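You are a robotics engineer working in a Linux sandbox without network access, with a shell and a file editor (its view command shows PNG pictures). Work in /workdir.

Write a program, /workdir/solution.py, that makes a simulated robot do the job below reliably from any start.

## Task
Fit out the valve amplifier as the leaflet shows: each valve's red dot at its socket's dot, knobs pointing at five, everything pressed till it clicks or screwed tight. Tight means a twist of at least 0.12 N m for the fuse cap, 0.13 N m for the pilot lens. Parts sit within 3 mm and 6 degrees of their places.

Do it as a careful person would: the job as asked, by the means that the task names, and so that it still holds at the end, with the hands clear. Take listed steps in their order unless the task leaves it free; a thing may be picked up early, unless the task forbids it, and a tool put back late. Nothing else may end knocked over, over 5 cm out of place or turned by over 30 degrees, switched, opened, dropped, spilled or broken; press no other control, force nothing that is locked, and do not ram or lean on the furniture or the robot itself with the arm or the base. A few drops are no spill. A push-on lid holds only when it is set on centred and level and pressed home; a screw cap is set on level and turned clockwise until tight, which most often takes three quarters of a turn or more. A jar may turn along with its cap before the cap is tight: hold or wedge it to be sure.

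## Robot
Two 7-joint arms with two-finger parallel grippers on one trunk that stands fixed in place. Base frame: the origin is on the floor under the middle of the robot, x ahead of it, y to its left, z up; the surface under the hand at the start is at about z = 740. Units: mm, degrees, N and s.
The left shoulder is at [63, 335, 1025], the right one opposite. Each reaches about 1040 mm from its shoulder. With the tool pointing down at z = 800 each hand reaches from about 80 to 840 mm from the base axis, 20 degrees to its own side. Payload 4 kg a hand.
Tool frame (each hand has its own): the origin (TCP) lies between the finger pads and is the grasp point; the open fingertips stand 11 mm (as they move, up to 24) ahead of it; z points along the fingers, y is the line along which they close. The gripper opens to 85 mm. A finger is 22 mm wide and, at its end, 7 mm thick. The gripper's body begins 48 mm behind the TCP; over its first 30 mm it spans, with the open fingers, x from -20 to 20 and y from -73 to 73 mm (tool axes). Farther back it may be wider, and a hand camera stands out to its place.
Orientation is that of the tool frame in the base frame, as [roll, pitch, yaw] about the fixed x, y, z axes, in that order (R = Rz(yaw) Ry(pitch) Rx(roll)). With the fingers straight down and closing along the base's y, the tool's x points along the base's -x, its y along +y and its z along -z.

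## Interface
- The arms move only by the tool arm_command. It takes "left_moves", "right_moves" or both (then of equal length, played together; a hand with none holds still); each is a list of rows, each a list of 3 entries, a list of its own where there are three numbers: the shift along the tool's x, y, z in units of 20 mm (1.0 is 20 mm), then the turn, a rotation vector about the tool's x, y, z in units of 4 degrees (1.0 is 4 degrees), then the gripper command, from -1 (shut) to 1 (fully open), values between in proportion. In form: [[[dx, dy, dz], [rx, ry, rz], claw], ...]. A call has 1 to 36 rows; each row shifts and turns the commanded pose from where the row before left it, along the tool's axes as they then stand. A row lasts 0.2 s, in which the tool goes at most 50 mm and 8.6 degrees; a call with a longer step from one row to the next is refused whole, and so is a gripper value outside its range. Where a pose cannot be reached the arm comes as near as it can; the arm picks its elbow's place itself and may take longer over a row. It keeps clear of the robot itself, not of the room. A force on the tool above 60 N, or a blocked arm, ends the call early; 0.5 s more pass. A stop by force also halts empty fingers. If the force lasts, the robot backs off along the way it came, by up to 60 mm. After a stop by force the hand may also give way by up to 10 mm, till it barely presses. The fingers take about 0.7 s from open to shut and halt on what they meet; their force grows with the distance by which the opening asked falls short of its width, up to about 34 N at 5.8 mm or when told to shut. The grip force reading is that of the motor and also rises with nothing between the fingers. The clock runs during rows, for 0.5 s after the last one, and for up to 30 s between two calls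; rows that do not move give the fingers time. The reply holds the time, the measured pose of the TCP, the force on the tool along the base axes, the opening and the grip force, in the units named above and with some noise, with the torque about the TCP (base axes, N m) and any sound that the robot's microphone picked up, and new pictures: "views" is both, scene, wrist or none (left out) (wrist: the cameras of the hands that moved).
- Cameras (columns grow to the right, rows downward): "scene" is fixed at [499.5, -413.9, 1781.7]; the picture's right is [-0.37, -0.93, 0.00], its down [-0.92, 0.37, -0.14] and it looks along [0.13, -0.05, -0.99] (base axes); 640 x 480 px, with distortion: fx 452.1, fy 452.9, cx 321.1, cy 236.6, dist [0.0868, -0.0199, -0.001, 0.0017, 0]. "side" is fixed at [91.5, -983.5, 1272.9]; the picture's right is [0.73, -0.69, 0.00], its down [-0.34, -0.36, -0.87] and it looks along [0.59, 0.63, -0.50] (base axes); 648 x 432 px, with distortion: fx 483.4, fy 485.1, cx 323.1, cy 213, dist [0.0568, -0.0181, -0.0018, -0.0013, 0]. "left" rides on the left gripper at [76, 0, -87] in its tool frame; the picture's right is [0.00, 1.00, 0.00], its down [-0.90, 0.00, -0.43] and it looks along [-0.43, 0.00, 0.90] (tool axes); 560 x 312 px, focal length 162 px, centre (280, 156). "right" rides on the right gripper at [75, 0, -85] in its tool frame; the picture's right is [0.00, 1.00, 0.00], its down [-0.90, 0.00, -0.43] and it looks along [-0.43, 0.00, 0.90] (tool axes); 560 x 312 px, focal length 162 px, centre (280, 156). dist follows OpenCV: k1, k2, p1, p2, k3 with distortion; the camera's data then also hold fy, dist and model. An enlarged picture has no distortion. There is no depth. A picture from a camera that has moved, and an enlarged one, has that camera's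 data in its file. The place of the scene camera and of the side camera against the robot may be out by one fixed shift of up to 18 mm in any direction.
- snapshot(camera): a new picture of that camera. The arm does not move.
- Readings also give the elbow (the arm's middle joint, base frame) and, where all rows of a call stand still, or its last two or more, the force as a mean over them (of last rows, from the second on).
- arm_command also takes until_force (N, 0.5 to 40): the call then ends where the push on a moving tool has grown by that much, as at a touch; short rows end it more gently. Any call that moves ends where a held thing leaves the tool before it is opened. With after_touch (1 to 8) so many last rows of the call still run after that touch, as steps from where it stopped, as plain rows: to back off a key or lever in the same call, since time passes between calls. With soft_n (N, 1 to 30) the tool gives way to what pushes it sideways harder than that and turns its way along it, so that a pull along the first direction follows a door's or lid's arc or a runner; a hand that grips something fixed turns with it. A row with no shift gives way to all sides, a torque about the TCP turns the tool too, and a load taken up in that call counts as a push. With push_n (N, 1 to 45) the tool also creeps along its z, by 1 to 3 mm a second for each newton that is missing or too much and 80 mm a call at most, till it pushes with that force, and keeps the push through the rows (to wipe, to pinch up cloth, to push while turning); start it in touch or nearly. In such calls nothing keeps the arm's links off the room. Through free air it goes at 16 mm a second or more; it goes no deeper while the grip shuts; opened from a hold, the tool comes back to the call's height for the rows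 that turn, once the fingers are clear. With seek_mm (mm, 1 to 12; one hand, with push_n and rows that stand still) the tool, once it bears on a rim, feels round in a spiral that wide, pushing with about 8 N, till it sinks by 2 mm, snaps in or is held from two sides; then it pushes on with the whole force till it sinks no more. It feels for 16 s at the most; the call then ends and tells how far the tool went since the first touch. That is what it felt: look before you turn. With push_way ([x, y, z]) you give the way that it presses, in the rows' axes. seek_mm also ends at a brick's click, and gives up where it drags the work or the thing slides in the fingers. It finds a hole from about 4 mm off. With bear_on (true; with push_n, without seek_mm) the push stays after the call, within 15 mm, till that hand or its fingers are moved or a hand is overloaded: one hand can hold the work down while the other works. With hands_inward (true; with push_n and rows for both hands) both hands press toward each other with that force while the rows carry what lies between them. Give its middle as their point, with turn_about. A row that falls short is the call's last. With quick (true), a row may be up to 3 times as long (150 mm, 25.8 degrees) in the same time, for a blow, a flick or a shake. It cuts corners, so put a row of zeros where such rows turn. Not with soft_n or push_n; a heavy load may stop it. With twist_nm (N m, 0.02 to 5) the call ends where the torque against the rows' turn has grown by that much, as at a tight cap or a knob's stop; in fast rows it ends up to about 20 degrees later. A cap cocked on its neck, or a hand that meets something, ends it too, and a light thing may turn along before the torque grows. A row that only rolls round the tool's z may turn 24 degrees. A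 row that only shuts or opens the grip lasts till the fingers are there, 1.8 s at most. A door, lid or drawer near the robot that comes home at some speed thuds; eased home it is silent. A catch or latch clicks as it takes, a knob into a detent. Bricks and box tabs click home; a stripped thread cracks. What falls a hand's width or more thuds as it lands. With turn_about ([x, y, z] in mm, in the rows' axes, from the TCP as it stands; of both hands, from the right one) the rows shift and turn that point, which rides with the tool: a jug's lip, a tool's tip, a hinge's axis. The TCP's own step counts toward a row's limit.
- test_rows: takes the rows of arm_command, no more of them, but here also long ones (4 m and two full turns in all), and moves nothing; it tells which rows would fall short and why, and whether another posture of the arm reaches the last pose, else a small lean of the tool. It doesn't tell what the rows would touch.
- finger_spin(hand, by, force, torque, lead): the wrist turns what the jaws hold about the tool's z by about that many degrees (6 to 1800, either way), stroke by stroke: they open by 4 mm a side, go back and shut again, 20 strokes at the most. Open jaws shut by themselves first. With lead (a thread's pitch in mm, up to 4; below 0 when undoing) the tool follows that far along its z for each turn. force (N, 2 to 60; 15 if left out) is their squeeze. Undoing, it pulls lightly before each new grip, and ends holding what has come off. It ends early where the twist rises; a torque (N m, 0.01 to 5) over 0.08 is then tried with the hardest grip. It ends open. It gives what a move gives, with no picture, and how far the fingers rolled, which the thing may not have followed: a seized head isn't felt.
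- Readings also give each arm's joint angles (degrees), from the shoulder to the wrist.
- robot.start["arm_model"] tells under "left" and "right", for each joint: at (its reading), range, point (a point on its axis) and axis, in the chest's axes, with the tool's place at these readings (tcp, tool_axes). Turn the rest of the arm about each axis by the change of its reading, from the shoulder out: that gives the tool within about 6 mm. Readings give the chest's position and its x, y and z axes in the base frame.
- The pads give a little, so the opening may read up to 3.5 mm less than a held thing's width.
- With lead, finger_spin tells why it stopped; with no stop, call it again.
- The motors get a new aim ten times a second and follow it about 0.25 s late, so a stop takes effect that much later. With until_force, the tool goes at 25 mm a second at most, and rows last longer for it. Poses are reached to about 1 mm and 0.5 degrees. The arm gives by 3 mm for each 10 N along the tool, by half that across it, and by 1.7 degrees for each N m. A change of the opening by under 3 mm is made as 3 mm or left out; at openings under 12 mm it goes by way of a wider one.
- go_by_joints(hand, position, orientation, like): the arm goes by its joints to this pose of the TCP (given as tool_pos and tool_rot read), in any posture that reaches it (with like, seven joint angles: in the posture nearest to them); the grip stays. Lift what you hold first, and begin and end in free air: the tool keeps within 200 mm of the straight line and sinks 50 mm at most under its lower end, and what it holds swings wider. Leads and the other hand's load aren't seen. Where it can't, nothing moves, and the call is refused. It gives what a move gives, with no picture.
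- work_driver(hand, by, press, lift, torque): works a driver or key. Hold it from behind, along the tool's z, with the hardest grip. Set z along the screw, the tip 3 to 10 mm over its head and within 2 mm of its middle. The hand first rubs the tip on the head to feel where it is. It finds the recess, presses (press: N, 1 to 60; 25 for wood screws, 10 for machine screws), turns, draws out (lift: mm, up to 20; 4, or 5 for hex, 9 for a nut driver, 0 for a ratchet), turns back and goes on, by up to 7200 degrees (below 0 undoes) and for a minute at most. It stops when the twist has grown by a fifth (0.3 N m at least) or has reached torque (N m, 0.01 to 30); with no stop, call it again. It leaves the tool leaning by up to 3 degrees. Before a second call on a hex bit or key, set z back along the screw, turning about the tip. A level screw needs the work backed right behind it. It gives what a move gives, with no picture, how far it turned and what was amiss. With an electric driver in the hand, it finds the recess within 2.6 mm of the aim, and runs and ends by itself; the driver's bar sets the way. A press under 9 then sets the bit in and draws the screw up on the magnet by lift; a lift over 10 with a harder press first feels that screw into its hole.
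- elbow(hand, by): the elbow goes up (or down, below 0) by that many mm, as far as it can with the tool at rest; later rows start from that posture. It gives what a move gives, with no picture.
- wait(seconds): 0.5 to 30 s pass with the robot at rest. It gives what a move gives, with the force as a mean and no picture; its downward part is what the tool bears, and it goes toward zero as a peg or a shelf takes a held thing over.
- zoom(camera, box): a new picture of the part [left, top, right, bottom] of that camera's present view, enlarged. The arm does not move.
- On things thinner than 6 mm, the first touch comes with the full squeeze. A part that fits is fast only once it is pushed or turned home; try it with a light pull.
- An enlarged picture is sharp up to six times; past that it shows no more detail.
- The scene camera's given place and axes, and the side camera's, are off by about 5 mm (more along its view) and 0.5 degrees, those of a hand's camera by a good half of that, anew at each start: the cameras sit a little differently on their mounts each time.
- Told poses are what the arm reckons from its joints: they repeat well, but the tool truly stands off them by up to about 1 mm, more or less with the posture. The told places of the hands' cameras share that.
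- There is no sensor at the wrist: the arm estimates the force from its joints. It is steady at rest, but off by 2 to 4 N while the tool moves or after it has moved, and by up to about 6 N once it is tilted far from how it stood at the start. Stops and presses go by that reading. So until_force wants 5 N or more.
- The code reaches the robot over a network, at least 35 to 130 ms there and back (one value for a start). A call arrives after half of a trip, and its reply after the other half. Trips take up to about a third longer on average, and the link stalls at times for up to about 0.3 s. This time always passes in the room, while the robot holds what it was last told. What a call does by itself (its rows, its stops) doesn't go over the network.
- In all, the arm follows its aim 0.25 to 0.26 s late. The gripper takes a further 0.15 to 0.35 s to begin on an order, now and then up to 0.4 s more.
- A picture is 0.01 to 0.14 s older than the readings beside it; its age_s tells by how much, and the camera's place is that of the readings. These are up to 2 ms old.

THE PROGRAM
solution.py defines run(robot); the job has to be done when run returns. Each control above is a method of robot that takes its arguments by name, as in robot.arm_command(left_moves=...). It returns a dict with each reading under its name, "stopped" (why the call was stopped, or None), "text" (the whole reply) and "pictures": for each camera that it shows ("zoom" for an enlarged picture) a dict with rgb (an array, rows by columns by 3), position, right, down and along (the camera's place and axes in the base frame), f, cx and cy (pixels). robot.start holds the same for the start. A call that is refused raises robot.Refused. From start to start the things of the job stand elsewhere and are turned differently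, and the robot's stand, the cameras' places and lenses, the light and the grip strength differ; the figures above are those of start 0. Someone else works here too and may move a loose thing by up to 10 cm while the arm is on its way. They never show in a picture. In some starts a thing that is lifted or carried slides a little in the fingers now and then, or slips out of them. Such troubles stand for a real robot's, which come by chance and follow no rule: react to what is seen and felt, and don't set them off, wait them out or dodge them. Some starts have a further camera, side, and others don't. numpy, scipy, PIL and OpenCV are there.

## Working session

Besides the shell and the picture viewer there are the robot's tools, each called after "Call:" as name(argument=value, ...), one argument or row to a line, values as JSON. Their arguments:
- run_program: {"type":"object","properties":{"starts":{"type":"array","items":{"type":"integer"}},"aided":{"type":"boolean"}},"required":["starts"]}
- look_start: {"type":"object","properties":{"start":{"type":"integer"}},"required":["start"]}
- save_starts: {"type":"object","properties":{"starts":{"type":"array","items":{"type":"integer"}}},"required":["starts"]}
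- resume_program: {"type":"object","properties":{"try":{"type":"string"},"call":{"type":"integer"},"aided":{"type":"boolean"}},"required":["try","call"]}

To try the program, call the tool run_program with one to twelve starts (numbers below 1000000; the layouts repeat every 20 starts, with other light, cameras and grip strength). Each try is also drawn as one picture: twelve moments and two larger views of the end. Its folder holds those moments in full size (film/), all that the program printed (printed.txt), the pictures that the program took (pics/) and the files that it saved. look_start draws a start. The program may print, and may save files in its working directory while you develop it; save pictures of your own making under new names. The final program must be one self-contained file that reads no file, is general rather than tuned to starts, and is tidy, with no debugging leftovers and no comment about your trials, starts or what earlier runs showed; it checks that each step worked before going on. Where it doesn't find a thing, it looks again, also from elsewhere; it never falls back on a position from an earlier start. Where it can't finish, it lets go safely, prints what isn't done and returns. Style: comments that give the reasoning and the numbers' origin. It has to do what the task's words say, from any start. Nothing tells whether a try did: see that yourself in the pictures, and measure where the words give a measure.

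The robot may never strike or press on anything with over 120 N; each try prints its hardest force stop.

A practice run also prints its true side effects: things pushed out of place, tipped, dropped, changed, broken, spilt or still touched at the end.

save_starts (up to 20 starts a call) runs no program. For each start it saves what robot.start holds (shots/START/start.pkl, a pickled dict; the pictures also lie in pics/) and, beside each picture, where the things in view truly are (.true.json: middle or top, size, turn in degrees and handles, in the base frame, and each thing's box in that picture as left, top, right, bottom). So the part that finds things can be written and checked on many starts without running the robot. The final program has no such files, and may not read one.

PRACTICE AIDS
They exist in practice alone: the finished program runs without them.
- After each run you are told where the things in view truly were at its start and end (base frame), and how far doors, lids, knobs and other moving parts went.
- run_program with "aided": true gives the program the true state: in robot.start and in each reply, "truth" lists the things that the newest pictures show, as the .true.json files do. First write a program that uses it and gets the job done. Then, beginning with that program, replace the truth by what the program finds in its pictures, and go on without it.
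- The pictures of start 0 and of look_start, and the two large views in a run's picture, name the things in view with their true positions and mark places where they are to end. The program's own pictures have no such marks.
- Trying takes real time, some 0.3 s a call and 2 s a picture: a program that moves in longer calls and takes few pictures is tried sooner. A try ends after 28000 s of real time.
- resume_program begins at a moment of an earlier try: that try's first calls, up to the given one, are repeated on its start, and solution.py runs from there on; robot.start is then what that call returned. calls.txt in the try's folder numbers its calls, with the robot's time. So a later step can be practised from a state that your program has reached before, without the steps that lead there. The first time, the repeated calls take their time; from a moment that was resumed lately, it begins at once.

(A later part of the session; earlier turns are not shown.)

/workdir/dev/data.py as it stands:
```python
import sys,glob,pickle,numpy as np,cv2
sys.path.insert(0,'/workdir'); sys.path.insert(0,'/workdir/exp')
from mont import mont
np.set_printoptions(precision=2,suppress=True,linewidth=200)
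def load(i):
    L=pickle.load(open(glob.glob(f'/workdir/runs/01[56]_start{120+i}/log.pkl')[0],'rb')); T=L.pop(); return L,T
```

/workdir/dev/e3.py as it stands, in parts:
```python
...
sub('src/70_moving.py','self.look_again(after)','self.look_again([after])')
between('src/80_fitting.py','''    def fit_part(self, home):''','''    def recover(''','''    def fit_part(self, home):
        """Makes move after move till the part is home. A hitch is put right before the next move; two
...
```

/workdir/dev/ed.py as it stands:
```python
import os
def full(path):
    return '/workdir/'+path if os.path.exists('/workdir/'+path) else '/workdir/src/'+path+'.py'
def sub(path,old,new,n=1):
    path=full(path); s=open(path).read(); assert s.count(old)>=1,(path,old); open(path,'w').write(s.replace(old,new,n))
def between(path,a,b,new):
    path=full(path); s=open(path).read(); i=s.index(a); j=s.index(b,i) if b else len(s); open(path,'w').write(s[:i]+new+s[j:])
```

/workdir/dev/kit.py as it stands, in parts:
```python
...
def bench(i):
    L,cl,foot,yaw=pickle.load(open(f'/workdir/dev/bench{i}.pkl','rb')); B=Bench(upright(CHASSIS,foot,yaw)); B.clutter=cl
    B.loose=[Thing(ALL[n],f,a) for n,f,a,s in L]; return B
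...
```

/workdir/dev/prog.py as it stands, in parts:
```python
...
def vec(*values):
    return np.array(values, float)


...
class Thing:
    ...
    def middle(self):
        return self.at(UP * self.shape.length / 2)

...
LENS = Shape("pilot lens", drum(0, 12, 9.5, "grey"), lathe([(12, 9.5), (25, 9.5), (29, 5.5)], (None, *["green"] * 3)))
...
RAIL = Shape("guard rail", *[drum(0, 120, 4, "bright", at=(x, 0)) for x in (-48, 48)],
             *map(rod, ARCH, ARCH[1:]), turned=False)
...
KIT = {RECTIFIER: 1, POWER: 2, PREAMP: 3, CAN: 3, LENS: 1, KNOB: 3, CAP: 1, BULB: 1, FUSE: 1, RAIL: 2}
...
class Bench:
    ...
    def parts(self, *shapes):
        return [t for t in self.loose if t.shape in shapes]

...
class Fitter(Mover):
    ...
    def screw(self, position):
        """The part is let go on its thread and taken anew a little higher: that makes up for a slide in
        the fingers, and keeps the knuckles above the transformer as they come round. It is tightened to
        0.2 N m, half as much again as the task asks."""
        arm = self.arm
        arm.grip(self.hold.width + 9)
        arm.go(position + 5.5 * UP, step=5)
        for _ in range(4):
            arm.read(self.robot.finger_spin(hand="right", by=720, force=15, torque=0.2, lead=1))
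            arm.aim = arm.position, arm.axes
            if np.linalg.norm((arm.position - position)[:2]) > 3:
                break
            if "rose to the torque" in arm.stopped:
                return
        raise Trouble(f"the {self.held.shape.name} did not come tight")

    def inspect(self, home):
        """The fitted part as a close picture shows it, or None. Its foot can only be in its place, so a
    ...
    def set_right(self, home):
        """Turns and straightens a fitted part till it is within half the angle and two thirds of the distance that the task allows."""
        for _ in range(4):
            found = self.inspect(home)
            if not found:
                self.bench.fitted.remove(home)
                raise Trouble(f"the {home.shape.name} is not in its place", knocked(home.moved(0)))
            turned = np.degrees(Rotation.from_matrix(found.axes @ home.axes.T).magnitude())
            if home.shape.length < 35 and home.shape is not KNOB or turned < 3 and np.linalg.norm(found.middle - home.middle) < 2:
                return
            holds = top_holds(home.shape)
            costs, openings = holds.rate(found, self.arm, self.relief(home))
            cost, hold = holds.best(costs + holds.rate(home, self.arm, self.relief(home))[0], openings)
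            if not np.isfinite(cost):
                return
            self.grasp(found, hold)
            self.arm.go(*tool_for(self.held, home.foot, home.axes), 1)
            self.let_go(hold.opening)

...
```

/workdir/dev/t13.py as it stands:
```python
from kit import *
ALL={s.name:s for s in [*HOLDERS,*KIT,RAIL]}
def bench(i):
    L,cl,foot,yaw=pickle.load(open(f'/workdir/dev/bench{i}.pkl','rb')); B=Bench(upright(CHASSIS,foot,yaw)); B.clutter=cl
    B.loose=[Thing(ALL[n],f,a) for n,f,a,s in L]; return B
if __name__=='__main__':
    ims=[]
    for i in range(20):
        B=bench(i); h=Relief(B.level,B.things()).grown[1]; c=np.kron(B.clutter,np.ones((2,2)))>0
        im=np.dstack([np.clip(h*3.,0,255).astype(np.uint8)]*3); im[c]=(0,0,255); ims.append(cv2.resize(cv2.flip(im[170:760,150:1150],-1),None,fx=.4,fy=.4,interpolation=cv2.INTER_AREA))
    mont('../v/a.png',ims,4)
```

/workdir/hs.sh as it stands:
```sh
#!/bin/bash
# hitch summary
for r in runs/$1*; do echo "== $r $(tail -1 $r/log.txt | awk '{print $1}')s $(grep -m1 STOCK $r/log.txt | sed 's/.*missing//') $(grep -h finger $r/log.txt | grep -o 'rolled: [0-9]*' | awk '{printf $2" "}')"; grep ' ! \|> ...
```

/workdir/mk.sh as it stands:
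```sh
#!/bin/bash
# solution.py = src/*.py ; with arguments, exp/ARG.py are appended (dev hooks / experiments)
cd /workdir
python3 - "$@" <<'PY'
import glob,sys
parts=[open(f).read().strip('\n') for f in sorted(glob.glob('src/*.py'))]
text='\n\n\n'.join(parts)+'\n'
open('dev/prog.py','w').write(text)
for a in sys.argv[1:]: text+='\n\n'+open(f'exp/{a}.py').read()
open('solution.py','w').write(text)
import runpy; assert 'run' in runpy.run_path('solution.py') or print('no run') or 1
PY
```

```bash
cd /workdir; for s in 224 225 227; do echo == $s; sed -n '/STOCK/,$p' runs/054_start$s/log.txt | grep "grip 0\|MOVED\|inspect\| ! \|> grasp" | grep -v "> inspect" | sed 's/guard rail//; s/ s0.00//; s/  */ /g' | cut -c1-130 | grep -v "844.0\] -90.0 0 -> .*85[0-9].0\] -90.0 0\|85[0-9].0\] -90.0 0 -> .*844.0\] -90.0 0"; done
```

```text
== 224
 139 122 > grasp [ 805. -217. 814.] yaw87.5 s1.36 [T [-0. 0. -0.] y-2.0 t0] ([ -3. 1.3 145.1], A[ 0. 18. -8.], 9.50, 29.50)
 147 133 MOVED [805.0, -217.0, 814.0] -2.0 0 -> [808.0, -217.0, 814.0] -2.0 3
 147 133 MOVED [853.0, -219.0, 814.0] -2.0 0 -> [860.0, -219.0, 814.0] -2.0 1
 147 133 grip 0 w 8.5 F [-3.2 -0.1 -0.8]
 161 149 < inspect [ 739.8 -658.4 844. ] yaw0.1 [T [ 1.2 1.4 -0. ] y-90.0 t0]
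 163 152 > grasp [ 858.9 -220.4 814. ] yaw87.6 s1.42 [T [ 0.1 1.4 -0. ] y-2.0 t0] ([ -1.7 3.2 144.9], A[ 0. 10. -20.], 9.50, 29.50
 167 158 grip 0 w 9.9 F [-1.2 1.1 1.8]
 168 160 MOVED [813.0, -216.0, 843.0] -2.0 7 -> [822.0, -216.0, 848.0] -2.0 19
 179 174 < inspect [ 740. -324.4 844. ] yaw0.2 [T [ 1. 1.4 -0. ] y-90.0 t0]
 179 174 > grasp [ 740.1 -324. 844. ] yaw-0.0 [T [ 0.9 1. -0. ] y-90.0 t0] ([ -1.7 0. 145.5], A[ 0. 10. 0.], 9.50, 29.50)
 181 179 grip 0 w 8.1 F [ 0.3 -0.6 0.8]
 189 191 < inspect [ 740.1 -324.1 844. ] yaw0.3 [T [ 0.9 1.1 -0. ] y-90.0 t0]
 189 191 > grasp [ 740.1 -324. 844. ] yaw-0.0 [T [ 0.9 1. -0. ] y-90.0 t0] ([ -1.7 0. 145.5], A[ 0. 10. 0.], 9.50, 29.50)
 192 196 grip 0 w 8.1 F [ 0.4 -0.1 -0.1]
 192 197 MOVED [741.0, -323.0, 869.0] -90.0 0 -> [740.0, -324.0, 852.0] -90.0 0
 193 198 MOVED [740.0, -324.0, 852.0] -90.0 0 -> [741.0, -322.0, 852.0] -90.0 0
 198 204 MOVED [741.0, -322.0, 844.0] -90.0 0 -> [740.0, -326.0, 844.0] -90.0 3
 200 208 < inspect [ 740.3 -327.6 843.9] yaw0.3 [T [-0.3 1.6 0.1] y-90.0 t3]
 200 208 > grasp [ 740.3 -327.6 843.9] yaw0.3 [T [-0.3 1.6 0.1] y-90.0 t3] ([ -1.7 0. 145.5], A[ 0. 10. 0.], 9.50, 29.50)
 202 213 grip 0 w 8.1 F [0.2 0.3 0.9]
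 203 214 MOVED [740.0, -326.0, 844.0] -90.0 3 -> [740.0, -323.0, 844.0] -90.0 0
 206 220 < inspect [ 739.6 -324.2 844. ] yaw0.5 [T [ 0.4 1.2 -0. ] y-90.0 t0]
 206 220 > grasp [ 740.1 -324. 844. ] yaw-0.0 [T [-0.1 1. -0. ] y-90.0 t0] ([ -1.7 0. 145.5], A[ 0. 10. 0.], 9.50, 29.50)
 208 225 grip 0 w 7.6 F [ 0.4 -0.5 1.2]
 210 228 MOVED [740.0, -323.0, 852.0] -90.0 0 -> [740.0, -324.0, 844.0] -90.0 1
 214 233 MOVED [740.0, -324.0, 844.0] -90.0 1 -> [740.0, -322.0, 844.0] -90.0 0
 216 237 < inspect [ 739.9 -324. 844. ] yaw0.4 [T [ 0.1 1. -0. ] y-90.0 t0]
== 225
 138 139 > grasp [ 787.7 -194.4 814.1] yaw-88.3 s1.27 [T [ 0.3 -0.6 -0.1] y1.0 t0] ([ 3. -1. 145.1], A[-180. 18. -6.], 9.50, 29.50
 142 145 MOVED [836.0, -193.0, 814.0] 1.0 0 -> [838.0, -193.0, 814.0] 2.0 0
 142 145 grip 0 w 8.4 F [-1. -0.7 -0.7]
 144 146 MOVED [838.0, -193.0, 814.0] 2.0 0 -> [843.0, -193.0, 814.0] 2.0 0
 144 147 MOVED [793.0, -195.0, 845.0] 2.0 5 -> [776.0, -196.0, 844.0] 2.0 5
 154 157 MOVED [740.0, -656.0, 844.0] -90.0 0 -> [741.0, -654.0, 844.0] -90.0 2
 156 161 < inspect [ 740.8 -653.8 844.1] yaw0.4 [T [ 0.2 -0.2 -0.1] y-90.0 t2]
 156 161 > grasp [ 740.8 -653.8 844.1] yaw0.4 [T [ 0.2 -0.2 -0.1] y-90.0 t2] ([ -3. 0. 145.2], A[ 0. 18. 0.], 9.50, 29.50)
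 159 166 grip 0 w 8.0 F [ 1. 0.3 -0.7]
 160 167 MOVED [741.0, -654.0, 844.0] -90.0 2 -> [740.0, -657.0, 844.0] -90.0 1
 162 173 < inspect [ 740.6 -656.3 844.1] yaw-0.2 [T [-0.6 -0.7 -0.1] y-90.0 t0]
 165 176 > grasp [ 843. -192.6 814.1] yaw-88.4 s1.29 [T [-0. -0.4 -0.1] y2.0 t0] ([ 1.7 -2.9 145. ], A[-180. 10. -18.], 9.50, 29.5
 168 182 grip 0 w 9.6 F [-1.4 -1.5 0.4]
 180 198 < inspect [ 740.3 -321.8 844.1] yaw0.4 [T [-0.3 -0.2 -0.1] y-90.0 t0]
 181 198 > grasp [ 740. -322.1 844.1] yaw0.1 [T [ 0. 0.1 -0.1] y-90.0 t0] ([ -1.7 0. 145.5], A[ 0. 10. 0.], 9.50, 29.50)
 183 203 grip 0 w 8.0 F [ 1.4 -0.6 0.2]
 183 204 MOVED [740.0, -322.0, 869.0] -90.0 0 -> [740.0, -323.0, 852.0] -90.0 0
 191 215 < inspect [ 740.4 -321.8 844.1] yaw0.4 [T [ 0.6 -0.2 -0.1] y-90.0 t0]
 191 215 > grasp [ 740. -322.1 844.1] yaw0.1 [T [ 1. 0.1 -0.1] y-90.0 t0] ([ -1.7 0. 145.5], A[ 0. 10. 0.], 9.50, 29.50)
 193 220 grip 0 w 8.0 F [ 1.1 -0.7 0. ]
 200 228 MOVED [741.0, -322.0, 844.0] -90.0 0 -> [741.0, -320.0, 844.0] -90.0 2
 201 232 < inspect [ 740.4 -319.6 844. ] yaw-0.1 [T [ 0.6 -0.4 -0. ] y-90.0 t2]
 202 232 > grasp [ 740.4 -319.6 844. ] yaw-0.1 [T [ 0.6 -0.4 -0. ] y-90.0 t2] ([ -1.7 0. 145.5], A[ 0. 10. 0.], 9.50, 29.50)
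 204 237 grip 0 w 8.0 F [ 0.4 -1. -0.6]
 205 238 MOVED [741.0, -320.0, 844.0] -90.0 2 -> [740.0, -323.0, 844.0] -90.0 0
 208 244 < inspect [ 739.6 -322.1 844.1] yaw0.2 [T [ 0.4 -0.9 -0.1] y-90.0 t0]
 208 244 > grasp [ 740. -322.1 844.1] yaw0.1 [T [ 0. -0.9 -0.1] y-90.0 t0] ([ -1.7 0. 145.5], A[ 0. 10. 0.], 9.50, 29.50)
 210 249 grip 0 w 7.6 F [ 0.1 -0.9 -0.3]
 218 261 < inspect [ 739.9 -322.3 844.1] yaw0.3 [T [ 0.1 -0.7 -0.1] y-90.0 t0]
== 227
 134 128 > grasp [ 787.5 -177.1 814.6] yaw-83.6 s1.36 [T [ 0.5 -0.9 -0.6] y6.0 t0] ([ 3. -1.3 145.1], A[-180. 18. -8.], 9.50, 29.5
 139 135 grip 0 w 9.0 F [-1.5 -1. 1.9]
 140 136 MOVED [836.0, -173.0, 814.0] 6.0 0 -> [846.0, -171.0, 814.0] 6.0 0
 151 151 < inspect [ 739.8 -656.4 844.6] yaw0.2 [T [ 0.2 -0.6 -0.6] y-90.0 t0]
 154 154 > grasp [ 845.8 -170.4 814.6] yaw-83.7 s1.39 [T [ 0.2 -0.6 -0.6] y6.0 t0] ([ 1.7 -3.2 144.9], A[-180. 10. -20.], 9.50, 29
 157 160 grip 0 w 10.1 F [-1.2 -0.3 1.6]
 159 162 MOVED [795.0, -177.0, 844.0] 6.0 6 -> [809.0, -175.0, 848.0] 6.0 18
 171 176 < inspect [ 739.6 -322.4 844.6] yaw0.3 [T [ 0.4 -0.6 -0.6] y-90.0 t0]
 171 176 > grasp [ 739.5 -322.3 844.6] yaw0.1 [T [ 0.5 -0.7 -0.6] y-90.0 t0] ([ -1.7 0. 145.5], A[ 0. 10. 0.], 9.50, 29.50)
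 173 181 grip 0 w 7.4 F [-1.4 0.2 0.5]
 174 182 MOVED [739.0, -322.0, 869.0] -90.0 1 -> [740.0, -323.0, 852.0] -90.0 0
 181 193 < inspect [ 739.8 -322.5 844.6] yaw0.2 [T [ 1.2 -0.5 -0.6] y-90.0 t0]
 181 193 > grasp [ 739.5 -322.3 844.6] yaw0.1 [T [ 1.5 -0.7 -0.6] y-90.0 t0] ([ -1.7 0. 145.5], A[ 0. 10. 0.], 9.50, 29.50)
 183 198 grip 0 w 8.2 F [-1.5 -0.2 0. ]
 190 210 < inspect [ 739.7 -322.3 844.6] yaw0.0 [T [ 1.3 -0.7 -0.6] y-90.0 t0]
 190 210 > grasp [ 739.5 -322.3 844.6] yaw0.1 [T [ 1.5 -0.7 -0.6] y-90.0 t0] ([ -1.7 0. 145.5], A[ 0. 10. 0.], 9.50, 29.50)
 193 215 grip 0 w 8.2 F [-0.6 0. 1.4]
 200 227 < inspect [ 739.6 -322.5 844.6] yaw-0.1 [T [ 0.4 -0.5 -0.6] y-90.0 t0]
```

```bash
cd /workdir/dev; python3 - <<'E'
from ed import *
sub('80_fitting','"""Turns and straightens a fitted part till it is within half the angle and two thirds of the distance that the task allows."""','"""Turns and straightens a fitted part till it is within half of what the task allows: 3 degrees,\n        and 1.5 mm at its middle."""')
sub('80_fitting','turned < 3 and np.linalg.norm(found.middle - home.middle) < 2:','turned < 3 and np.linalg.norm(found.top - home.top) < 3:')
sub('80_fitting','''        for _ in range(4):
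            found = self.inspect(home)''','''        for _ in range(6):
            found = self.inspect(home)''')
E
cd ..; grep " ! " runs/039*/log.txt runs/04[0-27]*/log.txt runs/052*/log.txt | sed 's/.* ! //' | grep -v "^fit_part" | sed 's/^[a-z_]* //' | sort | uniq -c | sort -rn | cut -c1-130; grep "< inspect \(shield\|knob\|pilot\|fuse\)" runs/04[0-27]*/log.txt runs/052*/log.txt | wc -l; ./mk.sh dev job
```

```text
     55 the held thing left the tool
     34 the fingers did not shut to the width of the guard rail
     30 the shield can is no longer where it was
     24 the fingers did not shut to the width of the knob
     18 the fingers did not shut to the width of the shield can
     16 the fingers can't get at the preamp valve
     16 the fingers can't get at the fuse cap
     15 the fingers can't get at the pilot lens
     15 the fingers can't get at the fuse
     12 the knob is no longer where it was
      7 the power valve did not stay where it was put
      6 the pilot lens is no longer where it was
      6 the fingers did not shut to the width of the pilot lens
      4 the power valve is no longer where it was
      4 the knob did not come down on the bench
      3 the guard rail is not in its place
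      3 stopped in row 9 (right hand): the held thing left the tool; the commanded pose is now the measured one
      2 the rectifier valve is no longer where it was
      2 the rectifier valve did not stay where it was put
      2 the fuse cap is no longer where it was
      2 the fingers met something on their way to the rectifier valve
      2 stopped in row 8 (right hand): the arm was blocked (upper arm on something outside); the commanded pose is now the measure
      2 stopped in row 18 (right hand): the held thing left the tool; the commanded pose is now the measured one
      2 stopped in row 10 (right hand): the held thing left the tool; the commanded pose is now the measured one
      1 the thread did not come tight
      1 the power valve touches too early, so it has slid in the fingers
      1 the fingers can't get at the knob
      1 stopped in row 5 (right hand): the held thing left the tool; the commanded pose is now the measured one
      1 stopped in row 5 (right hand): the arm was blocked (upper arm on something outside); the commanded pose is now the measure
      1 stopped in row 11 (right hand): the held thing left the tool; the commanded pose is now the measured one
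140
```

Call:
run_program(
  starts=[228,229,230,234,235],
  aided=true,
)

```text
start 228: the program ran to its end; ended at 2261 s after 1134 calls; force stops 0; side effects: none; picture: runs/055_start228/film.png
truly, at the start (base frame, mm): glass fuse middle [598.0, -739.0, 760.0], turned -94.0 degrees; pilot bulb middle [622.0, -683.0, 752.0], turned 72.0 degrees; guard rail middle [779.0, -192.0, 814.0], turned -7.0 degrees; guard rail middle [827.0, -198.0, 814.0], turned -7.0 degrees; rectifier valve middle [671.0, -72.0, 756.0], turned 90.0 degrees; power valve middle [668.0, -127.0, 756.0], turned 121.0 degrees; power valve middle [499.0, -121.0, 756.0], turned -82.0 degrees; preamp valve middle [705.0, -245.0, 782.0], turned -120.0 degrees; shield can middle [430.0, -299.0, 754.0], turned -86.0 degrees; preamp valve middle [645.0, -287.0, 750.0], turned 81.0 degrees; shield can middle [535.0, -343.0, 754.0], turned -120.0 degrees; preamp valve middle [540.0, -210.0, 750.0], turned 3.0 degrees; shield can middle [573.0, -634.0, 754.0], turned 142.0 degrees; pointer knob middle [531.0, -421.0, 750.0], turned 148.0 degrees; pointer knob middle [582.0, -507.0, 750.0], turned -127.0 degrees; pointer knob middle [515.0, -560.0, 750.0], turned -169.0 degrees
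truly, at the end (base frame, mm): glass fuse middle [729.0, -389.0, 798.0], turned -63.0 degrees; pilot bulb middle [679.0, -390.0, 806.0], turned 56.0 degrees; guard rail middle [779.0, -192.0, 814.0], turned -7.0 degrees; guard rail middle [827.0, -198.0, 814.0], turned -7.0 degrees; rectifier valve middle [795.0, -443.0, 838.0], turned -90.0 degrees; power valve middle [795.0, -494.0, 845.0], turned -91.0 degrees; power valve middle [795.0, -545.0, 845.0], turned -89.0 degrees; preamp valve middle [734.0, -470.0, 823.0], turned -90.0 degrees; shield can middle [734.0, -470.0, 826.0], turned 31.0 degrees; preamp valve middle [734.0, -574.0, 823.0], turned -90.0 degrees; shield can middle [734.0, -522.0, 826.0], turned 27.0 degrees; preamp valve middle [734.0, -522.0, 823.0], turned -90.0 degrees; shield can middle [734.0, -574.0, 826.0], turned -90.0 degrees; pointer knob middle [531.0, -421.0, 750.0], turned 148.0 degrees; pointer knob middle [582.0, -507.0, 750.0], turned -127.0 degrees; pointer knob middle [515.0, -560.0, 750.0], turned -169.0 degrees
Stopped: the fingers can't get at the fuse cap. Not fitted: fuse cap, knob, knob, knob, guard rail, guard rail.

start 229: the program ran to its end; ended at 1979 s after 932 calls; force stops 0; side effects: none; picture: runs/055_start229/film.png
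truly, at the start (base frame, mm): glass fuse middle [719.0, -710.0, 760.0], turned -101.0 degrees; pilot bulb middle [526.0, -681.0, 752.0], turned 94.0 degrees; guard rail middle [788.0, -200.0, 814.0], turned 3.0 degrees; guard rail middle [836.0, -197.0, 814.0], turned 3.0 degrees; rectifier valve middle [688.0, -116.0, 756.0], turned 58.0 degrees; power valve middle [645.0, -189.0, 798.0], turned -130.0 degrees; power valve middle [431.0, -231.0, 756.0], turned 131.0 degrees; preamp valve middle [717.0, -291.0, 750.0], turned -92.0 degrees; shield can middle [536.0, -462.0, 754.0], turned 17.0 degrees; preamp valve middle [652.0, -292.0, 750.0], turned -108.0 degrees; shield can middle [447.0, -457.0, 754.0], turned 82.0 degrees; preamp valve middle [527.0, -304.0, 750.0], turned -7.0 degrees; shield can middle [591.0, -392.0, 754.0], turned 43.0 degrees; pointer knob middle [481.0, -593.0, 750.0], turned -31.0 degrees; pointer knob middle [539.0, -609.0, 750.0], turned -177.0 degrees; pointer knob middle [555.0, -545.0, 750.0], turned 39.0 degrees
truly, at the end (base frame, mm): glass fuse middle [728.0, -390.0, 798.0], turned -70.0 degrees; pilot bulb middle [678.0, -391.0, 806.0], turned 125.0 degrees; guard rail middle [741.0, -657.0, 844.0], turned -90.0 degrees; guard rail middle [740.0, -324.0, 844.0], turned -90.0 degrees; rectifier valve middle [795.0, -443.0, 838.0], turned -90.0 degrees; power valve middle [795.0, -545.0, 845.0], turned -91.0 degrees; power valve middle [795.0, -494.0, 845.0], turned -90.0 degrees; shield can middle [734.0, -522.0, 826.0], turned 42.0 degrees; preamp valve middle [734.0, -574.0, 823.0], turned -90.0 degrees; shield can middle [734.0, -470.0, 826.0], turned -72.0 degrees; preamp valve middle [734.0, -470.0, 823.0],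 turned -90.0 degrees; shield can middle [734.0, -574.0, 826.0], turned -2.0 degrees; pointer knob middle [677.0, -525.0, 808.0], turned -90.0 degrees; pointer knob middle [677.0, -460.0, 808.0], turned -90.0 degrees; pointer knob middle [677.0, -590.0, 808.0], turned -90.0 degrees; fuse cap middle [728.0, -390.0, 807.0], turned -76.0 degrees

start 230: the program ran to its end; ended at 1417 s after 654 calls; force stops 0; side effects: none; picture: runs/055_start230/film.png
truly, at the start (base frame, mm): glass fuse middle [572.0, -736.0, 760.0], turned -58.0 degrees; pilot bulb middle [794.0, -810.0, 752.0], turned 144.0 degrees; guard rail middle [782.0, -196.0, 814.0], turned -6.0 degrees; guard rail middle [830.0, -201.0, 814.0], turned -6.0 degrees; rectifier valve middle [705.0, -189.0, 791.0], turned -65.0 degrees; power valve middle [667.0, -113.0, 756.0], turned 100.0 degrees; power valve middle [475.0, -199.0, 756.0], turned -22.0 degrees; preamp valve middle [705.0, -245.0, 782.0], turned -120.0 degrees; shield can middle [507.0, -299.0, 754.0], turned -144.0 degrees; preamp valve middle [645.0, -245.0, 782.0], turned -45.0 degrees; shield can middle [600.0, -320.0, 754.0], turned -45.0 degrees; preamp valve middle [471.0, -263.0, 750.0], turned -55.0 degrees; shield can middle [594.0, -394.0, 754.0], turned -2.0 degrees; pointer knob middle [478.0, -410.0, 750.0], turned 132.0 degrees; pointer knob middle [515.0, -483.0, 750.0], turned 156.0 degrees; pointer knob middle [429.0, -541.0, 750.0], turned -121.0 degrees
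truly, at the end (base frame, mm): glass fuse middle [729.0, -390.0, 798.0], turned -14.0 degrees; pilot bulb middle [678.0, -390.0, 806.0], turned -159.0 degrees; guard rail middle [741.0, -657.0, 844.0], turned -90.0 degrees; guard rail middle [740.0, -323.0, 844.0], turned -90.0 degrees; rectifier valve middle [795.0, -443.0, 838.0], turned -90.0 degrees; power valve middle [795.0, -494.0, 845.0], turned -90.0 degrees; power valve middle [795.0, -545.0, 845.0], turned -89.0 degrees; preamp valve middle [734.0, -522.0, 823.0], turned -90.0 degrees; shield can middle [734.0, -522.0, 826.0], turned -75.0 degrees; preamp valve middle [734.0, -470.0, 823.0], turned -90.0 degrees; shield can middle [734.0, -574.0, 826.0], turned 151.0 degrees; preamp valve middle [734.0, -574.0, 823.0], turned -90.0 degrees; shield can middle [734.0, -470.0, 826.0], turned -78.0 degrees; pointer knob middle [677.0, -590.0, 808.0], turned -90.0 degrees; pointer knob middle [677.0, -525.0, 808.0], turned -90.0 degrees; pointer knob middle [677.0, -460.0, 808.0], turned -90.0 degrees

start 234: the program ran to its end; ended at 2046 s after 914 calls; force stops 0; side effects: none; picture: runs/055_start234/film.png
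truly, at the start (base frame, mm): glass fuse middle [608.0, -703.0, 760.0], turned -89.0 degrees; pilot bulb middle [720.0, -804.0, 752.0], turned -178.0 degrees; guard rail middle [793.0, -168.0, 814.0], turned -7.0 degrees; guard rail middle [840.0, -173.0, 814.0], turned -7.0 degrees; rectifier valve middle [705.0, -189.0, 791.0], turned -65.0 degrees; power valve middle [661.0, -115.0, 756.0], turned -30.0 degrees; power valve middle [503.0, -183.0, 756.0], turned -36.0 degrees; preamp valve middle [705.0, -245.0, 782.0], turned -120.0 degrees; shield can middle [540.0, -306.0, 754.0], turned -47.0 degrees; preamp valve middle [645.0, -245.0, 782.0], turned -45.0 degrees; shield can middle [480.0, -377.0, 754.0], turned -8.0 degrees; preamp valve middle [597.0, -289.0, 750.0], turned -98.0 degrees; shield can middle [591.0, -426.0, 754.0], turned 75.0 degrees; pointer knob middle [602.0, -561.0, 750.0], turned -154.0 degrees; pointer knob middle [467.0, -564.0, 750.0], turned -32.0 degrees; pointer knob middle [575.0, -618.0, 750.0], turned -157.0 degrees
truly, at the end (base frame, mm): glass fuse middle [728.0, -389.0, 798.0], turned -60.0 degrees; pilot bulb middle [679.0, -390.0, 806.0], turned -147.0 degrees; guard rail middle [740.0, -657.0, 844.0], turned -90.0 degrees; guard rail middle [740.0, -323.0, 844.0], turned -90.0 degrees; rectifier valve middle [795.0, -443.0, 838.0], turned -90.0 degrees; power valve middle [795.0, -494.0, 845.0], turned -90.0 degrees; power valve middle [795.0, -545.0, 845.0], turned -89.0 degrees; preamp valve middle [734.0, -522.0, 823.0], turned -91.0 degrees; shield can middle [734.0, -522.0, 826.0], turned -77.0 degrees; preamp valve middle [734.0, -470.0, 823.0], turned -90.0 degrees; shield can middle [734.0, -470.0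, 826.0], turned -73.0 degrees; preamp valve middle [734.0, -574.0, 823.0], turned -90.0 degrees; shield can middle [734.0, -574.0, 826.0], turned -179.0 degrees; pointer knob middle [677.0, -590.0, 808.0], turned -90.0 degrees; pointer knob middle [677.0, -525.0, 808.0], turned -90.0 degrees; pointer knob middle [677.0, -460.0, 808.0], turned -90.0 degrees

start 235: the program ran to its end; ended at 1751 s after 773 calls; force stops 0; side effects: none; picture: runs/055_start235/film.png
truly, at the start (base frame, mm): glass fuse middle [686.0, -771.0, 760.0], turned -110.0 degrees; pilot bulb middle [564.0, -792.0, 752.0], turned 118.0 degrees; guard rail middle [796.0, -223.0, 814.0], turned 2.0 degrees; guard rail middle [844.0, -221.0, 814.0], turned 2.0 degrees; rectifier valve middle [722.0, -147.0, 791.0], turned -67.0 degrees; power valve middle [662.0, -145.0, 798.0], turned -132.0 degrees; power valve middle [476.0, -177.0, 756.0], turned 26.0 degrees; preamp valve middle [720.0, -203.0, 782.0], turned -122.0 degrees; shield can middle [428.0, -313.0, 754.0], turned -51.0 degrees; preamp valve middle [629.0, -295.0, 750.0], turned -78.0 degrees; shield can middle [478.0, -591.0, 754.0], turned -157.0 degrees; preamp valve middle [531.0, -336.0, 750.0], turned 108.0 degrees; shield can middle [592.0, -572.0, 754.0], turned -82.0 degrees; pointer knob middle [446.0, -465.0, 750.0], turned 128.0 degrees; pointer knob middle [554.0, -638.0, 750.0], turned -10.0 degrees; pointer knob middle [562.0, -726.0, 750.0], turned -153.0 degrees
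truly, at the end (base frame, mm): glass fuse middle [728.0, -390.0, 798.0], turned -80.0 degrees; pilot bulb middle [678.0, -390.0, 806.0], turned 164.0 degrees; guard rail middle [741.0, -657.0, 844.0], turned -90.0 degrees; guard rail middle [739.0, -323.0, 844.0], turned -90.0 degrees; rectifier valve middle [795.0, -443.0, 838.0], turned -90.0 degrees; power valve middle [795.0, -545.0, 845.0], turned -90.0 degrees; power valve middle [795.0, -494.0, 845.0], turned -89.0 degrees; preamp valve middle [734.0, -470.0, 823.0], turned -90.0 degrees; shield can middle [734.0, -470.0, 826.0], turned 46.0 degrees; preamp valve middle [734.0, -574.0, 823.0], turned -89.0 degrees; shield can middle [734.0, -522.0, 826.0], turned 17.0 degrees; preamp valve middle [734.0, -522.0, 823.0], turned -90.0 degrees; shield can middle [734.0, -574.0, 826.0], turned -103.0 degrees; pointer knob middle [677.0, -590.0, 808.0], turned -90.0 degrees; pointer knob middle [677.0, -525.0, 808.0], turned -89.0 degrees; pointer knob middle [677.0, -460.0, 808.0], turned -89.0 degrees
```

```bash
cd /workdir; N=12 ./hs.sh 055; awk '/> fit_part fuse cap/{n++} n>=1' runs/055_start228/log.txt | grep -v "arm_co\|elbow" | sed 's/  */ /g' | cut -c1-200 | head -40; ls runs/055_start228/*.pkl | tr '\n' ' '
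```

```text
== runs/055_start228 958s  {} 682 
127 > nudge rectifier [671.6 -72.6 756.4] L-180
359 > nudge preamp [644.5 -286.6 750.7] L167
465 arm_co {} [450.3 -506.1 833. ] F [-2.5 0.6 -1.5] w 0.0 [stopped in row 21 (right hand)
465 ! put_down stopped in row 21 (right hand): the held thing left the tool; the commanded
465 ! restage stopped in row 21 (right hand): the held thing left the tool; the commanded 
465 > recover stopped in row 21 (right hand): the held thing left the tool; the commanded 
760 ! grasp the fuse cap is no longer where it was
765 ! make_room the fingers cant get at the fuse cap
791 ! make_room the fingers cant get at the fuse cap
817 ! make_room the fingers cant get at the fuse cap
843 ! make_room the fingers cant get at the fuse cap
870 ! make_room the fingers cant get at the fuse cap
== runs/055_start229 947s  {} 720 2 720 144 
283 > nudge rack [644.5 -214.9 750.8] yaw179.9
292 > nudge preamp [716.4 -290.3 750.6] L-180
540 arm_co {} [461.6 -526.9 824.9] F [-2.5 2.6 1.3] w 0.0 [stopped in row 5 (right hand): 
540 ! put_down stopped in row 5 (right hand): the held thing left the tool; the commanded 
540 ! restage stopped in row 5 (right hand): the held thing left the tool; the commanded p
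540 > recover stopped in row 5 (right hand): the held thing left the tool; the commanded p
== runs/055_start230 695s  {} 683 680 
== runs/055_start234 944s  {} 683 720 144 
176 ! put_down the power did not stay where it was put
176 ! restage the power did not stay where it was put
237 ! put_down the power did not stay where it was put
237 ! restage the power did not stay where it was put
327 ! grasp the power is no longer where it was
590 ! grasp the shield can is no longer where it was
610 ! grasp the shield can is no longer where it was
== runs/055_start235 839s  {} 682 682 
166 ! grasp the power is no longer where it was
247 arm_co {} [507.7 -485.3 971.3] F [0.9 0.4 1.2] w 0.0 [heard: thud, stopped in row 31 (
247 ! put_down stopped in row 31 (right hand): the held thing left the tool; the commanded
247 ! restage stopped in row 31 (right hand): the held thing left the tool; the commanded 
247 > recover stopped in row 31 (right hand): the held thing left the tool; the commanded 
 733 754 > fit_part fuse cap [ 727.4 -389.9 806.8] yaw-0.0 s0.00
 733 754 > restage fuse cap [ 786.7 -864.4 750.1] yaw0.0 s1.58 ([-9.7 5.6 30.6], A[-30. 34. 0.], 19.50, 39.50)
 733 754 > grasp fuse cap [ 786.7 -864.4 750.1] yaw0.0 s1.58 ([-9.7 5.6 30.6], A[-30. 34. 0.], 19.50, 39.50)
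 735 758 > examine fuse cap [ 786.7 -864.4 750.1] yaw0.0 s1.58
 736 760 ! grasp the fuse cap is no longer where it was
 736 760 ! restage the fuse cap is no longer where it was
 736 760 > recover the fuse cap is no longer where it was
 736 760 > look_again (fuse cap [ 786.7 -864.4 750.1] yaw0.0 s1.58)
 737 762 > examine fuse cap [ 815.5 -934.9 750.1] yaw0.0 s1.72
 738 765 < examine fuse cap [ 815.9 -935.2 750.1] yaw0.0 s1.61
 738 765 STOCK missing {}
 738 765 > make_room (fuse cap [ 815.9 -935.2 750.1] yaw0.0 s1.61) (inf, <bound method trace.<locals>.mk.<locals>.g of <<run_path>.Fitter object at 0x7f8bf71bcad0>>, fuse cap [ 815.9 -935.2 750.1] yaw
 739 765 ! make_room the fingers can't get at the fuse cap
 739 765 > recover the fingers can't get at the fuse cap
 739 765 > look_again ()
 754 791 STOCK missing {}
 754 791 > make_room (fuse cap [ 815.9 -935.2 750.1] yaw0.0 s1.61) (inf, <bound method trace.<locals>.mk.<locals>.g of <<run_path>.Fitter object at 0x7f8bf71bcad0>>, fuse cap [ 815.9 -935.2 750.1] yaw
 754 791 ! make_room the fingers can't get at the fuse cap
 754 791 > recover the fingers can't get at the fuse cap
 754 791 > look_again ()
 770 817 STOCK missing {}
 771 817 > make_room (fuse cap [ 815.9 -935.2 750.1] yaw0.0 s1.61) (inf, <bound method trace.<locals>.mk.<locals>.g of <<run_path>.Fitter object at 0x7f8bf71bcad0>>, fuse cap [ 815.9 -935.2 750.1] yaw
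 771 817 ! make_room the fingers can't get at the fuse cap
 771 817 > recover the fingers can't get at the fuse cap
 771 817 > look_again ()
 785 843 STOCK missing {}
 785 843 > make_room (fuse cap [ 815.9 -935.2 750.1] yaw0.0 s1.61) (inf, <bound method trace.<locals>.mk.<locals>.g of <<run_path>.Fitter object at 0x7f8bf71bcad0>>, fuse cap [ 815.9 -935.2 750.1] yaw
 785 843 ! make_room the fingers can't get at the fuse cap
 785 843 > recover the fingers can't get at the fuse cap
 785 843 > look_again ()
 801 870 STOCK missing {}
 801 870 > make_room (fuse cap [ 815.9 -935.2 750.1] yaw0.0 s1.61) (inf, <bound method trace.<locals>.mk.<locals>.g of <<run_path>.Fitter object at 0x7f8bf71bcad0>>, fuse cap [ 815.9 -935.2 750.1] yaw
 801 870 ! make_room the fingers can't get at the fuse cap
 801 870 > recover the fingers can't get at the fuse cap
 801 870 > look_again ()
 816 896 STOCK missing {}
 816 896 > make_room (fuse cap [ 815.9 -935.2 750.1] yaw0.0 s1.61) (inf, <bound method trace.<locals>.mk.<locals>.g of <<run_path>.Fitter object at 0x7f8bf71bcad0>>, fuse cap [ 815.9 -935.2 750.1] yaw
 816 896 ! make_room the fingers can't get at the fuse cap
 816 896 > recover the fingers can't get at the fuse cap
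 816 896 > look_again ()
runs/055_start228/ck_1000.pkl runs/055_start228/ck_1027.pkl runs/055_start228/ck_1054.pkl runs/055_start228/ck_1081.pkl runs/055_start228/ck_1107.pkl runs/055_start228/ck_1133.pkl runs/055_start228/ck_127.pkl runs/055_start228/ck_144.pkl runs/055_start228/ck_187.pkl runs/055_start228/ck_234.pkl runs/055_start228/ck_277.pkl runs/055_start228/ck_294.pkl runs/055_start228/ck_359.pkl runs/055_start228/ck_378.pkl runs/055_start228/ck_444.pkl runs/055_start228/ck_492.pkl runs/055_start228/ck_565.pkl runs/055_start228/ck_615.pkl runs/055_start228/ck_660.pkl runs/055_start228/ck_682.pkl runs/055_start228/ck_699.pkl runs/055_start228/ck_754.pkl runs/055_start228/ck_765.pkl runs/055_start228/ck_791.pkl runs/055_start228/ck_817.pkl runs/055_start228/ck_843.pkl runs/055_start228/ck_870.pkl runs/055_start228/ck_896.pkl runs/055_start228/ck_922.pkl runs/055_start228/ck_949.pkl runs/055_start228/ck_975.pkl 
```

```bash
cd /workdir/dev; cat kit.py | head -60; cat t19.py; python3 - <<'E'
from kit import *
import t13
for i in range(20):
    B=t13.bench(i); out=[]
    for t in B.parts(*KIT):
        d=np.linalg.norm(t.middle[:2]-vec(60,-330))
        if d>760 and t.shape is not RAIL: out.append('%s%s %d (%d,%d)'%(t.shape.name,'' if t.standing else '(L)',d,*t.middle[:2]))
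    print(i,out,[t.standing for t in B.parts(LENS)])
E
```

```text
from data import load,mont
import pickle,time,sys
from prog import *
np.set_printoptions(precision=2,suppress=True,linewidth=200)
cal=pickle.load(open('/workdir/dev/cal.pkl','rb'))
BYNAME={'rectifier valve':RECTIFIER,'power valve':POWER,'preamp valve':PREAMP,'shield can':CAN,'pilot bulb':BULB,'fuse':FUSE,'pilot lens':LENS,'fuse cap':CAP,'pointer knob':KNOB}
def setup(i):
    L,T=load(i); cam=Camera(); cam.error=cal[i][:6]; ch=Thing(CHASSIS,cal[i][6:9],turn(UP,cal[i][9]))
    P=[Picture(p,cam) for p in L]
    for p,d in zip(P,L): p.tag=d['tag']; p.thing=d.get('thing')
    pts=ch.at(np.c_[grid(np.arange(-90,20,6),np.arange(-170,170,6)),np.zeros(19*57)]); c=[]
    for p in P[:12]:
        uv=p.pixels(pts[p.holds(pts)]).round().astype(int); c.append(p.rgb[uv[:,1],uv[:,0]])
    cam.neutral=(np.median(np.concatenate(c),0)+3)*np.exp([-.05,0,.145])
    return P,T,ch
def overlay(p,things,k=2,others=()):
    im=cv2.resize(p.rgb[:,:,::-1],None,fx=k,fy=k,interpolation=cv2.INTER_CUBIC)
    for t in things:
        s=Sight(t,p,[o for o in others if o is not t])
        for u in (p.pixels(t.at(s.edges[:,:3]))+.5)*k-.5: cv2.circle(im,tuple((u*16).astype(int)),12,(0,255,0),-1,cv2.LINE_AA,4)
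    return im
def cropped(p,t,n=220,others=(),marg=1.25):
    c=p.pixels(t.middle); k=p.f/((t.middle-p.eye)@p.axes[:,2])*max(t.shape.size,14)*marg*2/n
    M=np.array([[k,0,c[0]-k*n/2],[0,k,c[1]-k*n/2]])
    im=cv2.warpAffine(p.rgb,M,(n,n),flags=cv2.WARP_INVERSE_MAP|cv2.INTER_CUBIC)[:,:,::-1].copy()
    s=Sight(t,p,others)
    for u in (p.pixels(t.at(s.edges[:,:3]))-M[:,2])/k: cv2.circle(im,tuple(map(int,u*16)),8,(0,255,0),-1,cv2.LINE_AA,4)
    cv2.putText(im,'%s %.2f'%(t.shape.name[:8],t.score),(2,12),0,.45,(0,255,255),1)
    return im
def wire(im,p,t,k=1,col=(0,255,0),solids=None):
    for s in (solids or t.shape.solids):
        c=t.at(s.corners); n=len(c)//2
        for i in range(n):
            for a,b in ((i,(i+1)%n),(n+i,n+(i+1)%n))+(((i,n+i),) if n<9 else ()):
                if min((c[a]-p.eye)@p.axes[:,2],(c[b]-p.eye)@p.axes[:,2])<5: continue
                u=((p.pixels(c[[a,b]])+.5)*k-.5)*16
                if np.abs(u).max()<1e6: cv2.line(im,tuple(map(int,u[0])),tuple(map(int,u[1])),col,1,cv2.LINE_AA,4)
    return im
def big(p,k): return cv2.resize(p.rgb[:,:,::-1],None,fx=k,fy=k,interpolation=cv2.INTER_CUBIC)
DROOP={RECTIFIER:3.5,POWER:2,PREAMP:1}
def lying0(sh,xy,az,z=740):
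    R=turn(UP,az)@turn([0,1,0],90+DROOP.get(sh,0)); return Thing(sh,vec(*xy,z+sh.radius-(0.5 if sh in(POWER,RECTIFIER) else 0))-R[:,2]*sh.length/2,R)
def from_truth(t,p,bench):
    sh=BYNAME[t['name']]; c=vec(*t['centre'])+[-.5,-.7,0]
    if t['tilt']>45: H=[lying0(sh,c[:2],a,bench) for a in ((t['yaw']+90,t['yaw']-90) if 'valve' in sh.name else range(0,360,15))]
    else: H=[Thing(sh,vec(*c[:2],t['foot_top_z'][0]-740+bench+(1 if 'valve' in sh.name else 0)),turn(UP,t['yaw']+(90 if sh is KNOB else -90)))]
    H=sorted(H,key=lambda h:-Sight(h,p,()).scores(h.foot[None],h.axes[None],1.5)[0])[:2]
    return max([fit(h,[p],step=1) for h in H],key=lambda f:f.score)
def sweep_of(run):
    L=pickle.load(open(f'/workdir/runs/{run}/log.pkl','rb')); err,neu,foot,yaw=L.pop(); cam=Camera(); cam.error=err; cam.neutral=neu
    return [Picture(d,cam,Thing(fingers(round(d['w'])),d['tp'],d['tR'])) for d in L], upright(CHASSIS,foot,yaw)
def compare(B,T):
    out=[]; used=set()
    for t in T:
        n=t['name'].replace('glass fuse','fuse')
        if n not in BYNAME: continue
        c=vec(*t['centre']); m=[x for x in B.parts(BYNAME[n]) if np.linalg.norm(x.middle-c)<(10 if 'lens' in n else 5)]
        if not m: out.append('MISS %s %s t%d'%(n,t['centre'],t['tilt']))
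        else:
            used.add(id(m[0]))
from kit import *
# dry run of the planner with the real travel / look
class Dry(Fitter):
    note=''
    def look_again(s,*a): pass
    def approach(s,part,p,a,o): s.rise(); s.arm.grip(o); s.travel(p,a)
    def grasp(s,part,hold):
        s.arm.next_width=hold.width; Fitter.grasp(s,part,hold)
    def let_go(s,o): s.note+=' A%s o%.0f'%(angles_of(s.arm.aim[1]).round(),o); Fitter.let_go(s,o)
    def examine(s,p):
        s.arm.opening=85; s.close_look(p); way=azimuth_of(p.axes[:,2])
        s.note+=' at%s'%p.middle[:2].round()
        if not p.standing:
            if p.shape.dot: s.close_look(p,way+vec(90,-90,45,-45,135,-135))
            if p.shape is CAN:
                for e in (0,180):
                    s.close_look(p,[way+e]); eye=s.arm.aim[0]+s.arm.aim[1]@s.arm.eye; c=unit(eye-p.middle)@level(way+e)
                    if c<0.45: print('   steep lid view',p.middle,c)
            return lying(p.shape,vec(*p.middle[:2],s.bench.level),azimuth_of(p.axes[:,2]))
        if p.shape.dot:
            p=p.moved(0,turn(UP,np.random.uniform(0,360))) if s.was_lying else p
            s.close_look(p,p.yaw+vec(0,20,-20,180,40,-40,150,-150))
        return p
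    def insert(s,p,a,h): s.arm.go(p,a)
    def set_right(s,h):
        s.arm.opening=85; s.close_look(h)
        if h.shape.dot: s.close_look(h,h.yaw+vec(0,15,-15))
    def nudge(s,part,st): s.shifted.add(part.shape); s.travel(st.start+31*UP,st.axes); s.bench.replace(part,st.after); shove(s.bench,part,st); s.note+=' c%.1f %s %s rolled=%s'%(st[0],st[4].round(),angles_of(st[3]).round(),st[5])
def shove(B,part,st):
    d=st.after.middle-part.middle; L=np.linalg.norm(d); u=d/L
    for o in B.parts(*KIT):
        v=o.middle-part.middle
        if o is not st.after and not o.standing and np.linalg.norm(v-u*(v@u))<18 and 0<v@u<L+56: B.replace(o,o.moved(u*(L+56-v@u)))
class DryArm(Arm):
    next_width=0
    def follow(s,poses,step=40,**o):
        s.aim=poses[-1]; s.position,s.axes=s.aim; s.width=s.opening or s.next_width; return True
    def grip(s,o): s.opening=o; s.width=o or s.next_width
    def picture(s,*a): return None
    def feel(s,p,f=6): s.position=p+SLIDE*UP; s.aim=s.position,s.axes; return True
def dry(i):
    J=Dry(FakeRobot(i)); J.bench=bench(i); J.arm.__class__=DryArm; J.was_lying=False
    B=J.bench
    if not B.parts(RAIL):
        for st in B.parts(STAND): B.loose+=[upright(RAIL,st.at(vec(x,0,4)),st.yaw+90) for x in (-24,24)]
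    if B.missing(RECTIFIER)<0:
        r=[t for t in B.parts(RECTIFIER) if t.standing][0]; r.shape=POWER
    return J
if __name__=='__main__':
  V='-v' in sys.argv; Q='-q' in sys.argv
  for i in [int(a) for a in sys.argv[1:] if a[0]!='-']:
    J=dry(i); t0=time.time(); n=0; print('== layout',i,{k.name:J.bench.missing(k) for k in {**HOLDERS,**KIT} if J.bench.missing(k)})
    for p in [] if Q else J.bench.parts(*KIT):
        try: J.examine(p)
        except Trouble as e: print('  LOOKFAIL',p.shape.name,p.middle,e)
    for shape,place in STEPS[:6]+STEPS[-2:] if Q else STEPS:
        home=J.home_of(shape,place)
        for k in range(6):
            J.note=''
            try: move,*args=J.plan(home); J.was_lying=not args[0].standing; r=move(*args); n+=1
            except Trouble as e: print('  FAIL',shape.name,e,[p.middle.round() for p in J.bench.parts(shape)]); J.held=None; break
            if V or move.__name__=='nudge' or args[0].shape is not shape or k>2 or 'via' in J.note: print('  ',move.__name__,args[0].shape.name,args[0].middle[:2].round(),'S' if args[0].standing else 'L',J.note,flush=True)
            if r: break
    print('   moves',n,'%.0fs'%(time.time()-t0),flush=True)
0 [] [np.False_]
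1 ['pilot lens(L) 863 (795,-781)'] [np.False_]
2 ['pilot lens(L) 832 (691,-872)'] [np.False_]
3 [] [np.False_]
4 [] [np.False_]
5 ['fuse 849 (778,-783)'] [np.False_]
6 [] [np.False_]
7 ['pilot bulb 804 (720,-790)'] [np.False_]
8 ['fuse cap 901 (787,-863)'] [np.False_]
9 ['fuse 760 (718,-710)'] [np.False_]
10 ['pilot bulb 876 (793,-810)'] [np.False_]
11 ['pilot lens 797 (646,-870)'] [np.True_]
12 ['pilot lens 774 (615,-870)', 'fuse cap 887 (843,-746)'] [np.True_]
13 [] [np.False_]
14 ['pilot lens(L) 792 (666,-840)', 'pilot bulb 811 (718,-803)'] [np.False_]
15 ['fuse 765 (686,-770)'] [np.False_]
16 ['pilot lens(L) 834 (796,-722)'] [np.False_]
17 ['fuse cap 820 (763,-751)'] [np.False_]
18 ['fuse 821 (738,-792)'] [np.False_]
19 ['pilot bulb 876 (769,-845)'] [np.False_]
```

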